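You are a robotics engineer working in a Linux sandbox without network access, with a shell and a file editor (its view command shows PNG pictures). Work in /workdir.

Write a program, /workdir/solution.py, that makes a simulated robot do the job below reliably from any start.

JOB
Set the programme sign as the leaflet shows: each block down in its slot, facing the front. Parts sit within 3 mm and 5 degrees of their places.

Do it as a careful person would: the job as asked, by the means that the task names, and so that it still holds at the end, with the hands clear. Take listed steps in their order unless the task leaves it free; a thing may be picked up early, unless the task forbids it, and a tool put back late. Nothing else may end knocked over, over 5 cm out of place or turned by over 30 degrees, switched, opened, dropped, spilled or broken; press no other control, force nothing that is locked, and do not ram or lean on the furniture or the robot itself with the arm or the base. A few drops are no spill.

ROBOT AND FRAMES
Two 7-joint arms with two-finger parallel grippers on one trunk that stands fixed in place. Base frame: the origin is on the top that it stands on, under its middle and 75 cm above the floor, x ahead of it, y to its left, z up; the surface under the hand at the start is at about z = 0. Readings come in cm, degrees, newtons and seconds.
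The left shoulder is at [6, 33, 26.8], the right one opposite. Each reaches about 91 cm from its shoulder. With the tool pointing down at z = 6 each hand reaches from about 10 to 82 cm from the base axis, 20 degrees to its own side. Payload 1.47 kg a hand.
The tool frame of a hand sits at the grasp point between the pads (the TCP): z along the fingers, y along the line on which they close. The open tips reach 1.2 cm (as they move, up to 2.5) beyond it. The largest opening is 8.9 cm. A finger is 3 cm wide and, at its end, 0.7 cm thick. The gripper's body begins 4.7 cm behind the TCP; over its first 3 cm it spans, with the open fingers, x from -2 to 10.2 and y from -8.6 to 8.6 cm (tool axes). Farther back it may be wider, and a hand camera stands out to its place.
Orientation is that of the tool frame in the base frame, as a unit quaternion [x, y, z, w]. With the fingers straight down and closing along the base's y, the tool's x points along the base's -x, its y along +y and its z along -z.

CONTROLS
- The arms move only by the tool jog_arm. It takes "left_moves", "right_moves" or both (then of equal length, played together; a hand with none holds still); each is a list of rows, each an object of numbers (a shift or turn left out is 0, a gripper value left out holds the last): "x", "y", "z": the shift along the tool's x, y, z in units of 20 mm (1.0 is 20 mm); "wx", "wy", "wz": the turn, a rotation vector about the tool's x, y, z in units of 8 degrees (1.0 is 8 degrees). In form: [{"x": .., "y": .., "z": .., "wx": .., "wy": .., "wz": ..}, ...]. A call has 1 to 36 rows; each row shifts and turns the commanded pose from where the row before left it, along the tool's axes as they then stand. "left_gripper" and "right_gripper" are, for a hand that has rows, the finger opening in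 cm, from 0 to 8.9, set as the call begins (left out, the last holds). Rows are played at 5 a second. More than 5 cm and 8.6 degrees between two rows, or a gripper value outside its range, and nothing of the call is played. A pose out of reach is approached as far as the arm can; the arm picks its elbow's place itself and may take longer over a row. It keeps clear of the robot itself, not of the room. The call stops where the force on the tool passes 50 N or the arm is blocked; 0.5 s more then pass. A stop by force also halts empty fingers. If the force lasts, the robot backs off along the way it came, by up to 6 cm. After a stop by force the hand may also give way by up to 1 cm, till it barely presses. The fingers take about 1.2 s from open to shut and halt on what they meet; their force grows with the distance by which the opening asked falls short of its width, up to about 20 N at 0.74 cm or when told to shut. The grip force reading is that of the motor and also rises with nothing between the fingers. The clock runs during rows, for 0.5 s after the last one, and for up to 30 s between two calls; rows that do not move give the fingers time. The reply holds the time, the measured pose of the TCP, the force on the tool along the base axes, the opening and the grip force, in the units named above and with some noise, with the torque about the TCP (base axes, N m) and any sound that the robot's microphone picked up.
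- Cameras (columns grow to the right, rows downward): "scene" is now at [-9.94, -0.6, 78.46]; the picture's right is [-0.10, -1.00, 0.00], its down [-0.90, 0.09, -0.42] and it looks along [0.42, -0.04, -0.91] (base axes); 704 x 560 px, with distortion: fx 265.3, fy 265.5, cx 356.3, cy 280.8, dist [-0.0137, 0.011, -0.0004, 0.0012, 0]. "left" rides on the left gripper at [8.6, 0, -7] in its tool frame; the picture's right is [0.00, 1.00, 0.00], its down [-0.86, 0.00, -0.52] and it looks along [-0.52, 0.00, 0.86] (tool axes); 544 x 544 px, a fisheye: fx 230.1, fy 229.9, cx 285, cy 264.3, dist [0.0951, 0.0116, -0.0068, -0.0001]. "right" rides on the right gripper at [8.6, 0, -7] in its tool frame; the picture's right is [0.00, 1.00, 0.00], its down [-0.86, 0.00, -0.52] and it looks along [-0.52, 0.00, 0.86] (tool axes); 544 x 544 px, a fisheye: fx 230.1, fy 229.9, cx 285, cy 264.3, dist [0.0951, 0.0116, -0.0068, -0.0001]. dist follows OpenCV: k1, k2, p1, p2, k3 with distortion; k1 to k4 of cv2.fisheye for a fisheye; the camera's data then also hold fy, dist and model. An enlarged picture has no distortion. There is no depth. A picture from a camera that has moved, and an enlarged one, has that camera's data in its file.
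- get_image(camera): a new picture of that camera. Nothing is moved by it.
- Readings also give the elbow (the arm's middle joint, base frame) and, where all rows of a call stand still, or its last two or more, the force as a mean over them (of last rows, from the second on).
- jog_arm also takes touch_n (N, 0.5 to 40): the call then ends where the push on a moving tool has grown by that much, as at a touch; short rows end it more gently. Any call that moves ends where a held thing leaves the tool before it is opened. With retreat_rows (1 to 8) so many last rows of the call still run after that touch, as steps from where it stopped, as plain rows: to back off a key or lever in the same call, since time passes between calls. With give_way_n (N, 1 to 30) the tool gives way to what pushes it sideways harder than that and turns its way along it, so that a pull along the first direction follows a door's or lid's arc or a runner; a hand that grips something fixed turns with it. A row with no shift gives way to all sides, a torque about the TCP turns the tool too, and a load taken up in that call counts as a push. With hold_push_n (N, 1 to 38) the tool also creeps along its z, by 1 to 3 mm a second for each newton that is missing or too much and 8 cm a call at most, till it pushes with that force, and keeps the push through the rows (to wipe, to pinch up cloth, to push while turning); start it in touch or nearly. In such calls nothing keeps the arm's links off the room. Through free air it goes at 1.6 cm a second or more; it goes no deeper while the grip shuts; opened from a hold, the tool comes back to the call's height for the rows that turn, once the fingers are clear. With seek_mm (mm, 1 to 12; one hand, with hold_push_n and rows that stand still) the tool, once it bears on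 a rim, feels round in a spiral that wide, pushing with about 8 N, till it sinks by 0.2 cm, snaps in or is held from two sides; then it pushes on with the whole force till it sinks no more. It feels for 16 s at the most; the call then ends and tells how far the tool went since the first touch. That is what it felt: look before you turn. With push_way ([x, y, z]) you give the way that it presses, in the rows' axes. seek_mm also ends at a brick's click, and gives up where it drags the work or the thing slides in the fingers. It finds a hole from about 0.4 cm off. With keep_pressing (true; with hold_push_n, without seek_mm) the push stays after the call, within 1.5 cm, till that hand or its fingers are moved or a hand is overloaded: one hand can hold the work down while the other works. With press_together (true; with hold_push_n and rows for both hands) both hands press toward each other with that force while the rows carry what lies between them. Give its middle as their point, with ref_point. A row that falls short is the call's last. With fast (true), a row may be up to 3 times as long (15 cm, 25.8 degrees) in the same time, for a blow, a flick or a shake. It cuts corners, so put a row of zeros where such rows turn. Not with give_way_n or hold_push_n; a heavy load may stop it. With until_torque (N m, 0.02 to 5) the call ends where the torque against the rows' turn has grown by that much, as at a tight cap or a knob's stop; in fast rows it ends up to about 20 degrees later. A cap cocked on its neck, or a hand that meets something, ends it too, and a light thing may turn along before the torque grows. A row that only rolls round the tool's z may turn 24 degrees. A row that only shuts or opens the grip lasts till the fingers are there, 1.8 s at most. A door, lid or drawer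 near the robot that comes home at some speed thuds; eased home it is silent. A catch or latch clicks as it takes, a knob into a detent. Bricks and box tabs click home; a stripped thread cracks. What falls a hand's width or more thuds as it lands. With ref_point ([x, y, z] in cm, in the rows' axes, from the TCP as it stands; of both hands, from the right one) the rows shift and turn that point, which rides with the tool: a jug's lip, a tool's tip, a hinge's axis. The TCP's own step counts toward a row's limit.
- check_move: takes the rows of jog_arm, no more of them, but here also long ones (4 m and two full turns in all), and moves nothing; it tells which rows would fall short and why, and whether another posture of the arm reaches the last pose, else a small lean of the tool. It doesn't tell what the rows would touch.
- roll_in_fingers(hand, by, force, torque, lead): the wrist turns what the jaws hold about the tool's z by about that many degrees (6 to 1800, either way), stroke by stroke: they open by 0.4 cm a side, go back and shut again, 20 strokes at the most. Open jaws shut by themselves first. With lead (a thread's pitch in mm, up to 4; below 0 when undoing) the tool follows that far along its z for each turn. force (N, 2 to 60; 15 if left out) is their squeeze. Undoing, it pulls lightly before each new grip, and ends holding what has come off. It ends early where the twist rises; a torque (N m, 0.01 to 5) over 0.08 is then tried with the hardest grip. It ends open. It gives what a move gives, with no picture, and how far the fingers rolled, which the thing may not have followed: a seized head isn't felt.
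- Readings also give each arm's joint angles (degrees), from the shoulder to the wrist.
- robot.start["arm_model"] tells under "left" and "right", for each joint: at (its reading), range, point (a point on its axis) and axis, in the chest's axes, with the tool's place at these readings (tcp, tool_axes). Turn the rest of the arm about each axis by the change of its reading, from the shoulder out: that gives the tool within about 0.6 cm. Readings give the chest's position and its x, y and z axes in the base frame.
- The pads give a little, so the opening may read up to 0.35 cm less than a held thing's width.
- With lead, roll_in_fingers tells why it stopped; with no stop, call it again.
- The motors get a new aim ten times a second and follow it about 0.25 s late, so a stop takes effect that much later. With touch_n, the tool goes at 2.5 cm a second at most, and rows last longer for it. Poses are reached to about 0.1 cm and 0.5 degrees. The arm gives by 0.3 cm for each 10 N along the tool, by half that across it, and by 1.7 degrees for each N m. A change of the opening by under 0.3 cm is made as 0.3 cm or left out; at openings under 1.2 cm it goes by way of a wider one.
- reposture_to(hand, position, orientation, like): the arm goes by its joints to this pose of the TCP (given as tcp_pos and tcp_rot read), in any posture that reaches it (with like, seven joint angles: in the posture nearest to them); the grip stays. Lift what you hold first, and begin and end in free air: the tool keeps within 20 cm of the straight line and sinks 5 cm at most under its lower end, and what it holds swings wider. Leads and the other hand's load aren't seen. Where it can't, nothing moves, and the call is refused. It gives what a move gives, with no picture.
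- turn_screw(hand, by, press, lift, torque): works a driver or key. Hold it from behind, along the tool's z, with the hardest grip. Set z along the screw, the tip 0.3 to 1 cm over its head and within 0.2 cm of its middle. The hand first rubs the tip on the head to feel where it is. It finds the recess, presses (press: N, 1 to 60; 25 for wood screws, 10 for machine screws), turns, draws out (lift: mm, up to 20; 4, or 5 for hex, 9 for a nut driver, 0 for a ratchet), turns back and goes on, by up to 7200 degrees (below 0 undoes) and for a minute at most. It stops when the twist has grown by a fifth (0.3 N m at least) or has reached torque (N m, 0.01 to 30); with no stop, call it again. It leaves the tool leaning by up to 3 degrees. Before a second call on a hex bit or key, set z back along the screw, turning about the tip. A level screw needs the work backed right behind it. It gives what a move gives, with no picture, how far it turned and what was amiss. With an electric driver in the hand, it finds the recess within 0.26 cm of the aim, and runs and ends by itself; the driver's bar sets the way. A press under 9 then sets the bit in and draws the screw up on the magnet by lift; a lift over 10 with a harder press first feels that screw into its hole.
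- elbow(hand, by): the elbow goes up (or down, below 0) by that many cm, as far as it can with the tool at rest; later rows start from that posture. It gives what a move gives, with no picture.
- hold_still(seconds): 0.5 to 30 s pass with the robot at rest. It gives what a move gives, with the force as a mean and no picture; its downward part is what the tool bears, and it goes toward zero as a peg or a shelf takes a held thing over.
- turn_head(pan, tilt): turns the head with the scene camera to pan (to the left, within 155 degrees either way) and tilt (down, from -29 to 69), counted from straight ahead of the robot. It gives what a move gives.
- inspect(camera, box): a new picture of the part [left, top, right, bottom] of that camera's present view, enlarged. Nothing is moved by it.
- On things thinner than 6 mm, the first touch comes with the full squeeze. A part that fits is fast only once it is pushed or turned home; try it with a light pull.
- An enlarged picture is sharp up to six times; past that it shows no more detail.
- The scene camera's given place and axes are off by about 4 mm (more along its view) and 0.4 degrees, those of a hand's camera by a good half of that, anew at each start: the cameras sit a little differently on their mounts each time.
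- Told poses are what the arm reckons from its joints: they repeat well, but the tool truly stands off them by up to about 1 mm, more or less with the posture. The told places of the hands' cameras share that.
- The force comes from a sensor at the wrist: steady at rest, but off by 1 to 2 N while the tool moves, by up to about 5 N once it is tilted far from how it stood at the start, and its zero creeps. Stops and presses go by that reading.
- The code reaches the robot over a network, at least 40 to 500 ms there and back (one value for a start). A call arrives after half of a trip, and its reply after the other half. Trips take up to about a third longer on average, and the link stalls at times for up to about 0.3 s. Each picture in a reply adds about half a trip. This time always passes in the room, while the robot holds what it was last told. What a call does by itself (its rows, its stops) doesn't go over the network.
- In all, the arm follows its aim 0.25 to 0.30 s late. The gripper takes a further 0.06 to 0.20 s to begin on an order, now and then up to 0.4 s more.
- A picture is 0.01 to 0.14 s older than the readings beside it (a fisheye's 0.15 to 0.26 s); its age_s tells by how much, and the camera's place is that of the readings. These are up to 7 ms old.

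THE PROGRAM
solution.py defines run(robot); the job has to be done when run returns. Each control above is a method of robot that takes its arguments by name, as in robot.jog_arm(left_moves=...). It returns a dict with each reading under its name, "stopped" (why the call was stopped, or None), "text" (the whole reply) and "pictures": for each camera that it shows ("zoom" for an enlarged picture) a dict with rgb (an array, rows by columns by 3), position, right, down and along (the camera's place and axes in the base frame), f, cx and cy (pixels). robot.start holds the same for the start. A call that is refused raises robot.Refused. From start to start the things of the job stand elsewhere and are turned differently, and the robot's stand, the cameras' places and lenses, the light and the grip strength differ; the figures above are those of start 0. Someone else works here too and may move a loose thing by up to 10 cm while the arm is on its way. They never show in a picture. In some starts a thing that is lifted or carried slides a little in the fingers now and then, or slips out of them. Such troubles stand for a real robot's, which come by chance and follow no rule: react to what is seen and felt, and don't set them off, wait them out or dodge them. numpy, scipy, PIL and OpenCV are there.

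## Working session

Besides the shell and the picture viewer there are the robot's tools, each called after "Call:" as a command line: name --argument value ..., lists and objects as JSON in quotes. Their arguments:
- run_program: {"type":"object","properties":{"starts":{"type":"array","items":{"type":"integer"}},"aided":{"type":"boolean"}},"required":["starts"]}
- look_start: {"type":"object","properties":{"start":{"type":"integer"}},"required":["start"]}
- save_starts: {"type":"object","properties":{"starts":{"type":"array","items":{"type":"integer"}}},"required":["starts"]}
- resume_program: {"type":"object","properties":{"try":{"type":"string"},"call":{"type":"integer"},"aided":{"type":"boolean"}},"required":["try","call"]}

Start 0 reads:
t: 0.0
left_tcp_pos: [46.22, -2.38, 32.96]
left_tcp_rot: [0.0, 1.0, 0.0, 0.0]
left_wrist_force: [0.0, 0.0, 0.0]
left_moment: [0.0, 0.0, 0.0]
left_grip_width: 8.9
left_grasp_force: 0.0
left_joint angles: [31.3, 11.7, 11.5, 86.1, -2.3, 82.5, -137.1]
left_elbow: [14.8, 26.4, 54.41]
right_tcp_pos: [37.65, -37.56, 31.35]
right_tcp_rot: [-0.001, 1.0, -0.001, 0.001]
right_wrist_force: [0.0, 0.0, 0.0]
right_moment: [0.0, 0.0, 0.0]
right_grip_width: 8.9
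right_grasp_force: 0.0
right_joint angles: [-45.7, -36.5, 27.6, 131.1, 16.1, 82.4, 154.9]
right_elbow: [-1.81, -21.5, 53.12]
chest position: [-0.01, -0.02, 26.81]
chest axes: [[1.0, 0.0, 0.0], [0.0, 1.0, 0.0], [0.0, 0.0, 1.0]]
head pan, tilt: [-5.7, 65.3]
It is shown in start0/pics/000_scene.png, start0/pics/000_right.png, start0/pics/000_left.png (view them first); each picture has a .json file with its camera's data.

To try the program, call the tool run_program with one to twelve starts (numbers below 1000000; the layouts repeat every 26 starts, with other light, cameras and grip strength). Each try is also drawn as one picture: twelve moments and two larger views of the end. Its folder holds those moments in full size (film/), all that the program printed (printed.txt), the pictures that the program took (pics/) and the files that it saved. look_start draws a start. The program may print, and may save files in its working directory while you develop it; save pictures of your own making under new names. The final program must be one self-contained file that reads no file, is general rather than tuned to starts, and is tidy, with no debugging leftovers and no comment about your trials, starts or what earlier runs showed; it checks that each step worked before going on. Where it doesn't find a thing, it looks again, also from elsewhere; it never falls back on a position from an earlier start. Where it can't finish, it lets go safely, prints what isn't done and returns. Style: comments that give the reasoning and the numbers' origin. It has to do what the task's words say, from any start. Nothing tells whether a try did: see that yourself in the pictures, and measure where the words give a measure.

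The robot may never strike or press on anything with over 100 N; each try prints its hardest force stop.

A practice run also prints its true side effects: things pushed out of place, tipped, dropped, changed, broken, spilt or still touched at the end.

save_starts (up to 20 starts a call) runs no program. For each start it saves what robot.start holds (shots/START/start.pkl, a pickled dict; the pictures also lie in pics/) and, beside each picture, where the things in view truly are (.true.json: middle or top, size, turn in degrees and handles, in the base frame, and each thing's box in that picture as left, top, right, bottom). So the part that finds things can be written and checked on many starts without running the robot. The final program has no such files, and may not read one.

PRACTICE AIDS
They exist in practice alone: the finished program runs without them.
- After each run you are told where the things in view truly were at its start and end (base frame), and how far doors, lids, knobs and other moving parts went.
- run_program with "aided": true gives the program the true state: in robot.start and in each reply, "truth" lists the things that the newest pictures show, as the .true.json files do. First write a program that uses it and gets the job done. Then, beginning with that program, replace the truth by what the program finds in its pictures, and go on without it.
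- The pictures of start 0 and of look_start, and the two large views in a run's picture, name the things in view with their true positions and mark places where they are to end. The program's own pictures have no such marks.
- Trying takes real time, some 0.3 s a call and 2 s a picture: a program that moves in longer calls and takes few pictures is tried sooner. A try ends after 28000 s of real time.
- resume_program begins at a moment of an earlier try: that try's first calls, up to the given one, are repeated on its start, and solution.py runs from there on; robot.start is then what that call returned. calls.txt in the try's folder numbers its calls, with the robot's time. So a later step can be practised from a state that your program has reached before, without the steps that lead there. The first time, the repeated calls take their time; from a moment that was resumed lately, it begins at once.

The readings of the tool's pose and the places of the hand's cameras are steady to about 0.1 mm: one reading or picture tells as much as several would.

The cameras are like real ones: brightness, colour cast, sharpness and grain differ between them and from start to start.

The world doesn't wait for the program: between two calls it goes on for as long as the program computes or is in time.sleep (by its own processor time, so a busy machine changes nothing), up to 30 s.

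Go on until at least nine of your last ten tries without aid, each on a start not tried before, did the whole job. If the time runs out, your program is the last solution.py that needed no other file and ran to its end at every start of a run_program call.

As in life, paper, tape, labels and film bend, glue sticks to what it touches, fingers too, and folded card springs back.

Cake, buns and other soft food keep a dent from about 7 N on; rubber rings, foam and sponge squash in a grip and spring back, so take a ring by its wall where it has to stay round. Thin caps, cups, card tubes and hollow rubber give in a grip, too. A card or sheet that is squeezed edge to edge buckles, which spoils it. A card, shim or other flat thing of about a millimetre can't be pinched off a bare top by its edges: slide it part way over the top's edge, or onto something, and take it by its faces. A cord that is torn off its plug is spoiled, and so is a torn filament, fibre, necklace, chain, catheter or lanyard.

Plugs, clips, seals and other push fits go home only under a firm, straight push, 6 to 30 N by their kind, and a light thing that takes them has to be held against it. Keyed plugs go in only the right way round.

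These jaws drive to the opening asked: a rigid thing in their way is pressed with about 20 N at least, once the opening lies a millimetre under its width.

```bash
cd /workdir; ls -laR . | head -50; cat start0/pics/*.json; nproc; python3 -c "import cv2, scipy, numpy, sys; print(cv2.__version__, scipy.__version__, numpy.__version__, sys.version)"
```

```text
.:
total 16
drwxr-xr-x  4 agent agent 4096 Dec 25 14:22 .
drwxr-xr-x 22 root  root  4096 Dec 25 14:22 ..
drwxr-xr-x  2 agent agent 4096 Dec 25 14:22 pics
drwxr-xr-x  3 agent agent 4096 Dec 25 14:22 start0

./pics:
total 8
drwxr-xr-x 2 agent agent 4096 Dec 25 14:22 .
drwxr-xr-x 4 agent agent 4096 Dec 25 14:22 ..

./start0:
total 12
drwxr-xr-x 3 agent agent 4096 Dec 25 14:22 .
drwxr-xr-x 4 agent agent 4096 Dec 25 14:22 ..
drwxr-xr-x 2 agent agent 4096 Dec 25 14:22 pics

./start0/pics:
total 1392
drwxr-xr-x 2 agent agent   4096 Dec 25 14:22 .
drwxr-xr-x 3 agent agent   4096 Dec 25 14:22 ..
-rw-r--r-- 1 agent agent    268 Jan  1  1970 000_left.json
-rw-r--r-- 1 agent agent 440668 Jan  1  1970 000_left.png
-rw-r--r-- 1 agent agent    270 Jan  1  1970 000_right.json
-rw-r--r-- 1 agent agent 437277 Jan  1  1970 000_right.png
-rw-r--r-- 1 agent agent    273 Jan  1  1970 000_scene.json
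-rw-r--r-- 1 agent agent 521037 Jan  1  1970 000_scene.png
{"position": [37.65, -2.31, 39.95], "right": [-0.0004, 1.0, 0.0012], "down": [0.856, -0.0002, 0.5169], "along": [0.5169, 0.0012, -0.856], "f": 230.1, "cx": 285.0, "cy": 264.3, "fy": 229.9, "dist": [0.0951, 0.0116, -0.0068, -0.0001], "model": "fisheye", "age_s": 0.229}{"position": [29.1, -37.54, 38.27], "right": [-0.0022, 1.0, -0.0004], "down": [0.8555, 0.0021, 0.5177], "along": [0.5177, 0.0008, -0.8555], "f": 230.1, "cx": 285.0, "cy": 264.3, "fy": 229.9, "dist": [0.0951, 0.0116, -0.0068, -0.0001], "model": "fisheye", "age_s": 0.239}{"position": [-9.94, -0.6, 78.46], "right": [-0.0987, -0.9951, 0.0], "down": [-0.9038, 0.0896, -0.4185], "along": [0.4164, -0.0413, -0.9082], "f": 265.3, "cx": 356.3, "cy": 280.8, "fy": 265.5, "dist": [-0.0137, 0.011, -0.0004, 0.0012, 0], "model": "radial", "age_s": 0.049}2
4.12.0 1.16.1 2.3.5 3.13.15 (main, Aug  5 2026, 12:25:43) [GCC 15.3.0]
```

View /workdir/start0/pics/000_scene.png

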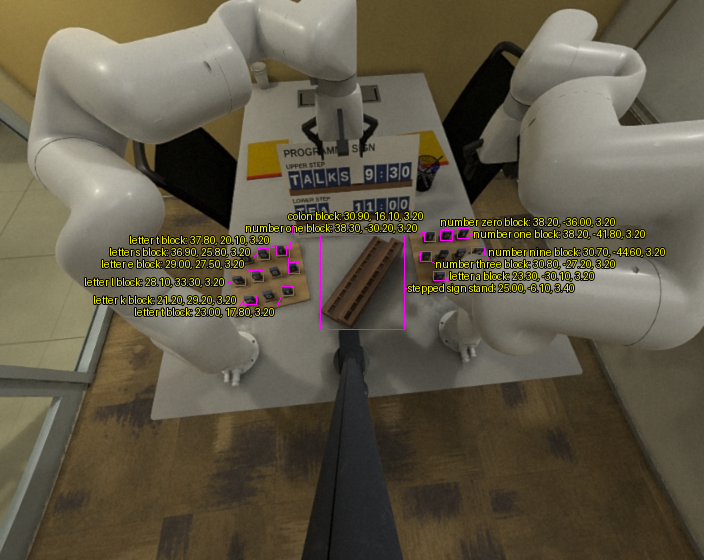

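View /workdir/start0/pics/000_right.png

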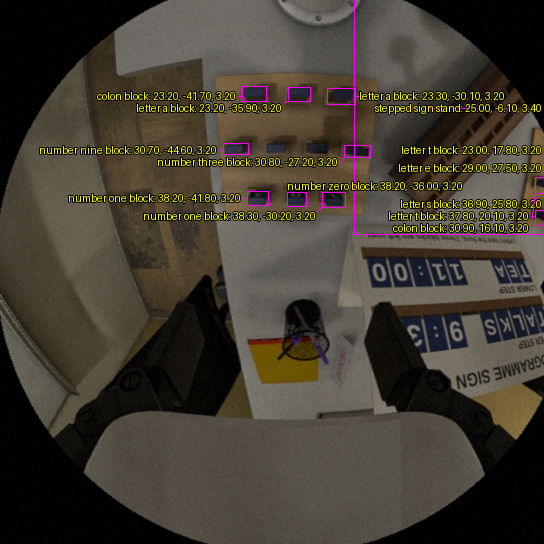

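View /workdir/start0/pics/000_left.png

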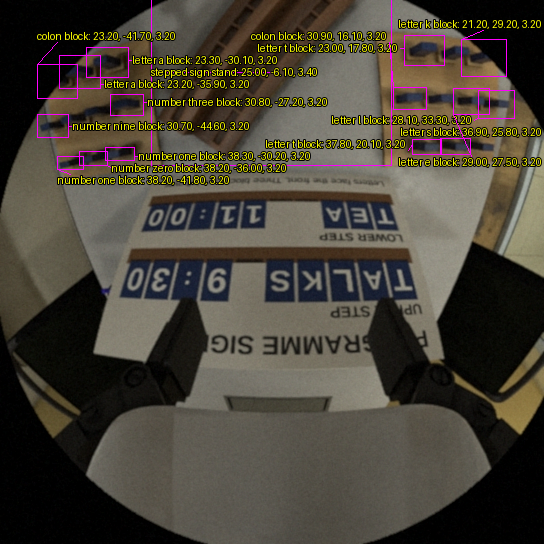

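Call:
save_starts --starts '[0,1,2,3,4,5,6,7,8,9,10,11,12]'

```text
shots/0: start.pkl, pics/000_scene.true.json, pics/000_right.true.json, pics/000_left.true.json
shots/1: start.pkl, pics/000_scene.true.json, pics/000_right.true.json, pics/000_left.true.json
shots/2: start.pkl, pics/000_scene.true.json, pics/000_right.true.json, pics/000_left.true.json
shots/3: start.pkl, pics/000_scene.true.json, pics/000_right.true.json, pics/000_left.true.json
shots/4: start.pkl, pics/000_scene.true.json, pics/000_right.true.json, pics/000_left.true.json
shots/5: start.pkl, pics/000_scene.true.json, pics/000_right.true.json, pics/000_left.true.json
shots/6: start.pkl, pics/000_scene.true.json, pics/000_right.true.json, pics/000_left.true.json
shots/7: start.pkl, pics/000_scene.true.json, pics/000_right.true.json, pics/000_left.true.json
shots/8: start.pkl, pics/000_scene.true.json, pics/000_right.true.json, pics/000_left.true.json
shots/9: start.pkl, pics/000_scene.true.json, pics/000_right.true.json, pics/000_left.true.json
shots/10: start.pkl, pics/000_scene.true.json, pics/000_right.true.json, pics/000_left.true.json
shots/11: start.pkl, pics/000_scene.true.json, pics/000_right.true.json, pics/000_left.true.json
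shots/12: start.pkl, pics/000_scene.true.json, pics/000_right.true.json, pics/000_left.true.json
```

Call:
look_start --start 1

```text
t: 0.0
left_tcp_pos: [46.19, 3.32, 31.25]
left_tcp_rot: [0.0, 1.0, 0.002, 0.003]
left_wrist_force: [0.0, 0.0, 0.0]
left_moment: [0.0, 0.0, 0.0]
left_grip_width: 8.88
left_grasp_force: 0.0
left_joint angles: [26.3, 3.9, 10.8, 98.5, -1.1, 77.6, -142.8]
left_elbow: [12.0, 29.0, 55.7]
right_tcp_pos: [44.2, -36.73, 31.36]
right_tcp_rot: [0.0, 1.0, 0.0, 0.001]
right_wrist_force: [0.0, 0.0, 0.0]
right_moment: [0.0, 0.0, 0.0]
right_grip_width: 8.88
right_grasp_force: 0.1
right_joint angles: [76.3, -47.4, -56.2, 118.7, -37.8, 91.8, -150.5]
right_elbow: [5.6, -53.1, 48.79]
chest position: [0.01, 0.0, 26.81]
chest axes: [[1.0, -0.0002, 0.0], [0.0002, 1.0, 0.0], [0.0, 0.0, 1.0]]
head pan, tilt: [3.3, 64.0]
pictures: runs/002_start1/pics/000_scene.png, runs/002_start1/pics/000_right.png, runs/002_start1/pics/000_left.png
```

```bash
cd /workdir; cat shots/0/pics/000_scene.true.json; echo; cat shots/0/pics/000_left.true.json; echo; python3 -c "
import pickle
s=pickle.load(open('shots/0/start.pkl','rb'))
for k,v in s.items():
    if k=='pictures':
        for c,p in v.items(): print(c,{a:(b if a!='rgb' else b.shape) for a,b in p.items()})
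    else: print(k,':',v)
"
```

```text
{"time_s": 0.0, "things": [{"name": "stepped sign stand", "centre": [25.0, -6.1, 3.4], "size": [32.0, 11.0, 6.8], "yaw": 142.0, "tilt": 0, "foot_top_z": [0.0, 6.8], "box": [320, 235, 404, 329]}, {"name": "letter t block", "centre": [23.0, 17.8, 3.2], "size": [2.6, 1.2, 4.6], "yaw": -81.0, "tilt": 0, "foot_top_z": [0.9, 5.5], "box": [281, 286, 293, 295]}, {"name": "letter a block", "centre": [23.2, -35.9, 3.2], "size": [2.6, 1.2, 4.6], "yaw": -90.0, "tilt": 0, "foot_top_z": [0.9, 5.5]}, {"name": "letter l block", "centre": [28.1, 33.3, 3.2], "size": [2.6, 1.2, 4.6], "yaw": -81.0, "tilt": 0, "foot_top_z": [0.9, 5.5], "box": [231, 275, 245, 285]}, {"name": "letter k block", "centre": [21.2, 29.2, 3.2], "size": [2.6, 1.2, 4.6], "yaw": -81.0, "tilt": 0, "foot_top_z": [0.9, 5.5], "box": [243, 295, 256, 304]}, {"name": "letter s block", "centre": [36.9, 25.8, 3.2], "size": [2.6, 1.2, 4.6], "yaw": -81.0, "tilt": 0, "foot_top_z": [0.9, 5.5], "box": [257, 248, 269, 259]}, {"name": "number nine block", "centre": [30.7, -44.6, 3.2], "size": [2.6, 1.2, 4.6], "yaw": -90.0, "tilt": 0, "foot_top_z": [0.9, 5.5], "box": [471, 247, 484, 255]}, {"name": "colon block", "centre": [23.2, -41.7, 3.2], "size": [2.6, 1.2, 4.6], "yaw": -90.0, "tilt": 0, "foot_top_z": [0.9, 5.5]}, {"name": "number three block", "centre": [30.8, -27.2, 3.2], "size": [2.6, 1.2, 4.6], "yaw": -90.0, "tilt": 0, "foot_top_z": [0.9, 5.5], "box": [420, 251, 431, 261]}, {"name": "number zero block", "centre": [38.2, -36.0, 3.2], "size": [2.6, 1.2, 4.6], "yaw": -90.0, "tilt": 0, "foot_top_z": [0.9, 5.5], "box": [440, 230, 452, 240]}, {"name": "letter t block", "centre": [37.8, 20.1, 3.2], "size": [2.6, 1.2, 4.6], "yaw": -81.0, "tilt": 0, "foot_top_z": [0.9, 5.5], "box": [276, 245, 286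, 255]}, {"name": "letter e block", "centre": [29.0, 27.5, 3.2], "size": [2.6, 1.2, 4.6], "yaw": -81.0, "tilt": 0, "foot_top_z": [0.9, 5.5], "box": [251, 270, 263, 281]}, {"name": "letter a block", "centre": [23.3, -30.1, 3.2], "size": [2.6, 1.2, 4.6], "yaw": -90.0, "tilt": 0, "foot_top_z": [0.9, 5.5], "box": [433, 271, 445, 280]}, {"name": "number one block", "centre": [38.3, -30.2, 3.2], "size": [2.6, 1.2, 4.6], "yaw": -90.0, "tilt": 0, "foot_top_z": [0.9, 5.5], "box": [424, 231, 435, 241]}, {"name": "number one block", "centre": [38.2, -41.8, 3.2], "size": [2.6, 1.2, 4.6], "yaw": -90.0, "tilt": 0, "foot_top_z": [0.9, 5.5], "box": [457, 228, 469, 238]}, {"name": "colon block", "centre": [30.9, 16.1, 3.2], "size": [2.6, 1.2, 4.6], "yaw": -81.0, "tilt": 0, "foot_top_z": [0.9, 5.5], "box": [288, 262, 299, 273]}]}
{"time_s": 0.0, "things": [{"name": "stepped sign stand", "centre": [25.0, -6.1, 3.4], "size": [32.0, 11.0, 6.8], "yaw": 142.0, "tilt": 0, "foot_top_z": [0.0, 6.8], "box": [151, -25, 391, 165]}, {"name": "letter t block", "centre": [23.0, 17.8, 3.2], "size": [2.6, 1.2, 4.6], "yaw": -81.0, "tilt": 0, "foot_top_z": [0.9, 5.5], "box": [404, 35, 444, 65]}, {"name": "letter a block", "centre": [23.2, -35.9, 3.2], "size": [2.6, 1.2, 4.6], "yaw": -90.0, "tilt": 0, "foot_top_z": [0.9, 5.5], "box": [59, 55, 100, 88]}, {"name": "letter l block", "centre": [28.1, 33.3, 3.2], "size": [2.6, 1.2, 4.6], "yaw": -81.0, "tilt": 0, "foot_top_z": [0.9, 5.5], "box": [478, 90, 514, 118]}, {"name": "letter k block", "centre": [21.2, 29.2, 3.2], "size": [2.6, 1.2, 4.6], "yaw": -81.0, "tilt": 0, "foot_top_z": [0.9, 5.5], "box": [461, 39, 506, 76]}, {"name": "letter s block", "centre": [36.9, 25.8, 3.2], "size": [2.6, 1.2, 4.6], "yaw": -81.0, "tilt": 0, "foot_top_z": [0.9, 5.5], "box": [440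, 138, 470, 154]}, {"name": "number nine block", "centre": [30.7, -44.6, 3.2], "size": [2.6, 1.2, 4.6], "yaw": -90.0, "tilt": 0, "foot_top_z": [0.9, 5.5], "box": [37, 114, 68, 137]}, {"name": "colon block", "centre": [23.2, -41.7, 3.2], "size": [2.6, 1.2, 4.6], "yaw": -90.0, "tilt": 0, "foot_top_z": [0.9, 5.5], "box": [37, 64, 77, 98]}, {"name": "number three block", "centre": [30.8, -27.2, 3.2], "size": [2.6, 1.2, 4.6], "yaw": -90.0, "tilt": 0, "foot_top_z": [0.9, 5.5], "box": [110, 94, 143, 115]}, {"name": "number zero block", "centre": [38.2, -36.0, 3.2], "size": [2.6, 1.2, 4.6], "yaw": -90.0, "tilt": 0, "foot_top_z": [0.9, 5.5], "box": [79, 151, 107, 165]}, {"name": "letter t block", "centre": [37.8, 20.1, 3.2], "size": [2.6, 1.2, 4.6], "yaw": -81.0, "tilt": 0, "foot_top_z": [0.9, 5.5], "box": [412, 139, 441, 154]}, {"name": "letter e block", "centre": [29.0, 27.5, 3.2], "size": [2.6, 1.2, 4.6], "yaw": -81.0, "tilt": 0, "foot_top_z": [0.9, 5.5], "box": [453, 88, 489, 114]}, {"name": "letter a block", "centre": [23.3, -30.1, 3.2], "size": [2.6, 1.2, 4.6], "yaw": -90.0, "tilt": 0, "foot_top_z": [0.9, 5.5], "box": [86, 47, 128, 77]}, {"name": "number one block", "centre": [38.3, -30.2, 3.2], "size": [2.6, 1.2, 4.6], "yaw": -90.0, "tilt": 0, "foot_top_z": [0.9, 5.5], "box": [105, 147, 134, 160]}, {"name": "number one block", "centre": [38.2, -41.8, 3.2], "size": [2.6, 1.2, 4.6], "yaw": -90.0, "tilt": 0, "foot_top_z": [0.9, 5.5], "box": [57, 156, 83, 169]}, {"name": "colon block", "centre": [30.9, 16.1, 3.2], "size": [2.6, 1.2, 4.6], "yaw": -81.0, "tilt": 0, "foot_top_z": [0.9, 5.5], "box": [393, 87, 426, 109]}]}
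stopped : None
text : t: 0.0
left_tcp_pos: [46.22, -2.38, 32.96]
left_tcp_rot: [0.0, 1.0, 0.0, 0.0]
left_wrist_force: [0.0, 0.0, 0.0]
left_moment: [0.0, 0.0, 0.0]
left_grip_width: 8.9
left_grasp_force: 0.0
left_joint angles: [31.3, 11.7, 11.5, 86.1, -2.3, 82.5, -137.1]
left_elbow: [14.8, 26.4, 54.41]
right_tcp_pos: [37.65, -37.56, 31.35]
right_tcp_rot: [-0.001, 1.0, -0.001, 0.001]
right_wrist_force: [0.0, 0.0, 0.0]
right_moment: [0.0, 0.0, 0.0]
right_grip_width: 8.9
right_grasp_force: 0.0
right_joint angles: [-45.7, -36.5, 27.6, 131.1, 16.1, 82.4, 154.9]
right_elbow: [-1.81, -21.5, 53.12]
chest position: [-0.01, -0.02, 26.81]
chest axes: [[1.0, 0.0, 0.0], [0.0, 1.0, 0.0], [0.0, 0.0, 1.0]]
head pan, tilt: [-5.7, 65.3]
t : 0.0
left_tcp_pos : [46.22, -2.38, 32.96]
left_tcp_rot : [0.0, 1.0, 0.0, 0.0]
left_wrist_force : [0.0, 0.0, 0.0]
left_moment : [0.0, 0.0, 0.0]
left_grip_width : 8.9
left_grasp_force : 0.0
left_joint angles : [31.3, 11.7, 11.5, 86.1, -2.3, 82.5, -137.1]
left_elbow : [14.8, 26.4, 54.41]
right_tcp_pos : [37.65, -37.56, 31.35]
right_tcp_rot : [-0.001, 1.0, -0.001, 0.001]
right_wrist_force : [0.0, 0.0, 0.0]
right_moment : [0.0, 0.0, 0.0]
right_grip_width : 8.9
right_grasp_force : 0.0
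right_joint angles : [-45.7, -36.5, 27.6, 131.1, 16.1, 82.4, 154.9]
right_elbow : [-1.81, -21.5, 53.12]
chest position : [-0.01, -0.02, 26.81]
chest axes : [[1.0, 0.0, 0.0], [0.0, 1.0, 0.0], [0.0, 0.0, 1.0]]
head pan, tilt : [-5.7, 65.3]
scene {'position': array([-9.94, -0.6 , 78.46]), 'right': array([-0.0987, -0.9951,  0.    ]), 'down': array([-0.9038,  0.0896, -0.4185]), 'along': array([ 0.4164, -0.0413, -0.9082]), 'f': 265.3, 'cx': 356.3, 'cy': 280.8, 'fy': 265.5, 'dist': array([-0.0137,  0.011 , -0.0004,  0.0012,  0.    ]), 'model': 'radial', 'age_s': 0.049, 'rgb': (560, 704, 3)}
right {'position': array([ 29.1 , -37.54,  38.27]), 'right': array([-2.2e-03,  1.0e+00, -4.0e-04]), 'down': array([0.8555, 0.0021, 0.5177]), 'along': array([ 5.177e-01,  8.000e-04, -8.555e-01]), 'f': 230.1, 'cx': 285.0, 'cy': 264.3, 'fy': 229.9, 'dist': array([ 0.0951,  0.0116, -0.0068, -0.0001]), 'model': 'fisheye', 'age_s': 0.239, 'rgb': (544, 544, 3)}
left {'position': array([37.65, -2.31, 39.95]), 'right': array([-4.0e-04,  1.0e+00,  1.2e-03]), 'down': array([ 8.560e-01, -2.000e-04,  5.169e-01]), 'along': array([ 0.5169,  0.0012, -0.856 ]), 'f': 230.1, 'cx': 285.0, 'cy': 264.3, 'fy': 229.9, 'dist': array([ 0.0951,  0.0116, -0.0068, -0.0001]), 'model': 'fisheye', 'age_s': 0.229, 'rgb': (544, 544, 3)}
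arm_model : {'left': {'at': [31.29, 11.72, 11.55, 86.06, -2.33, 82.47, -137.05], 'range': [[-175.0, 175.0], [-116.0, 118.0], [-175.0, 175.0], [-3.0, 181.0], [-175.0, 175.0], [-95.0, 178.0], [-175.0, 175.0]], 'point': [[6.0, 33.0, 0.0], [6.0, 33.0, 0.0], [11.08, 29.91, 28.69], [14.84, 26.4, 27.65], [40.67, 2.82, 30.83], [40.67, 2.82, 30.83], [46.23, -2.36, 21.13]], 'axis': [[0.0, 0.0, -1.0], [0.5194, 0.8545, 0.0], [-0.1735, 0.1055, -0.9792], [0.6764, 0.7354, -0.0407], [-0.726, 0.675, 0.1312], [0.6809, 0.7324, -0.0003], [0.0002, 0.0001, 1.0]], 'slides': [False, False, False, False, False, False, False], 'tcp': [46.23, -2.36, 6.15], 'tool_axes': [[-1.0, -0.0006, 0.0002], [-0.0006, 1.0, -0.0001], [-0.0002, -0.0001, -1.0]]}, 'right': {'at': [-45.66, -36.49, 27.65, 131.07, 16.11, 82.39, 154.88], 'range': [[-175.0, 175.0], [-116.0, 118.0], [-175.0, 175.0], [-3.0, 181.0], [-175.0, 175.0], [-95.0, 178.0], [-175.0, 175.0]], 'point': [[6.0, -33.0, 0.0], [6.0, -33.0, 0.0], [-6.18, -20.54, 23.56], [-1.82, -21.51, 26.33], [30.75, -34.32, 29.22], [30.75, -34.32, 29.22], [37.65, -37.54, 19.53]], 'axis': [[0.0, 0.0, 1.0], [0.7153, 0.6989, 0.0], [-0.4156, 0.4253, 0.804], [0.3728, 0.8859, -0.2759], [0.8985, -0.4189, -0.1311], [0.4225, 0.9064, -0.0009], [0.0009, -0.0014, -1.0]], 'slides': [False, False, False, False, False, False, False], 'tcp': [37.66, -37.56, 4.55], 'tool_axes': [[-1.0, -0.0022, -0.0009], [-0.0022, 1.0, -0.0014], [0.0009, -0.0014, -1.0]]}}
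```

View /workdir/runs/002_start1/pics/000_scene.png

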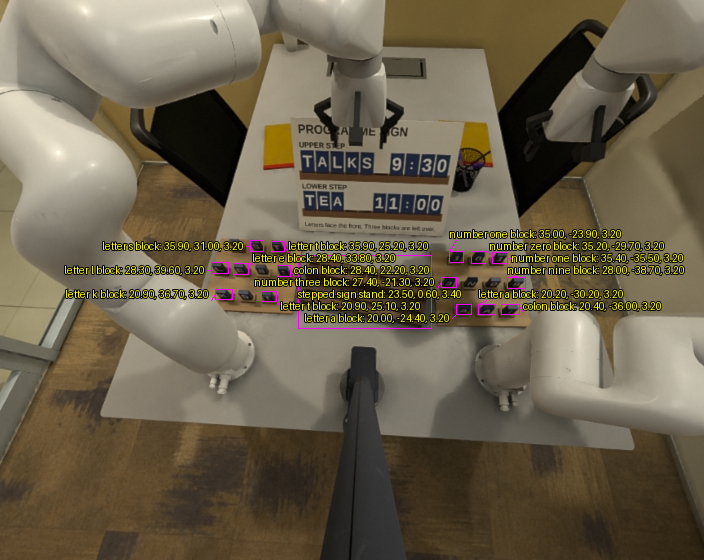

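Call:
save_starts --starts '[13,14,15,16,17,18,19,20,21,22,23,24,25]'

```text
shots/13: start.pkl, pics/000_scene.true.json, pics/000_right.true.json, pics/000_left.true.json
shots/14: start.pkl, pics/000_scene.true.json, pics/000_right.true.json, pics/000_left.true.json
shots/15: start.pkl, pics/000_scene.true.json, pics/000_right.true.json, pics/000_left.true.json
shots/16: start.pkl, pics/000_scene.true.json, pics/000_right.true.json, pics/000_left.true.json
shots/17: start.pkl, pics/000_scene.true.json, pics/000_right.true.json, pics/000_left.true.json
shots/18: start.pkl, pics/000_scene.true.json, pics/000_right.true.json, pics/000_left.true.json
shots/19: start.pkl, pics/000_scene.true.json, pics/000_right.true.json, pics/000_left.true.json
shots/20: start.pkl, pics/000_scene.true.json, pics/000_right.true.json, pics/000_left.true.json
shots/21: start.pkl, pics/000_scene.true.json, pics/000_right.true.json, pics/000_left.true.json
shots/22: start.pkl, pics/000_scene.true.json, pics/000_right.true.json, pics/000_left.true.json
shots/23: start.pkl, pics/000_scene.true.json, pics/000_right.true.json, pics/000_left.true.json
shots/24: start.pkl, pics/000_scene.true.json, pics/000_right.true.json, pics/000_left.true.json
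shots/25: start.pkl, pics/000_scene.true.json, pics/000_right.true.json, pics/000_left.true.json
```

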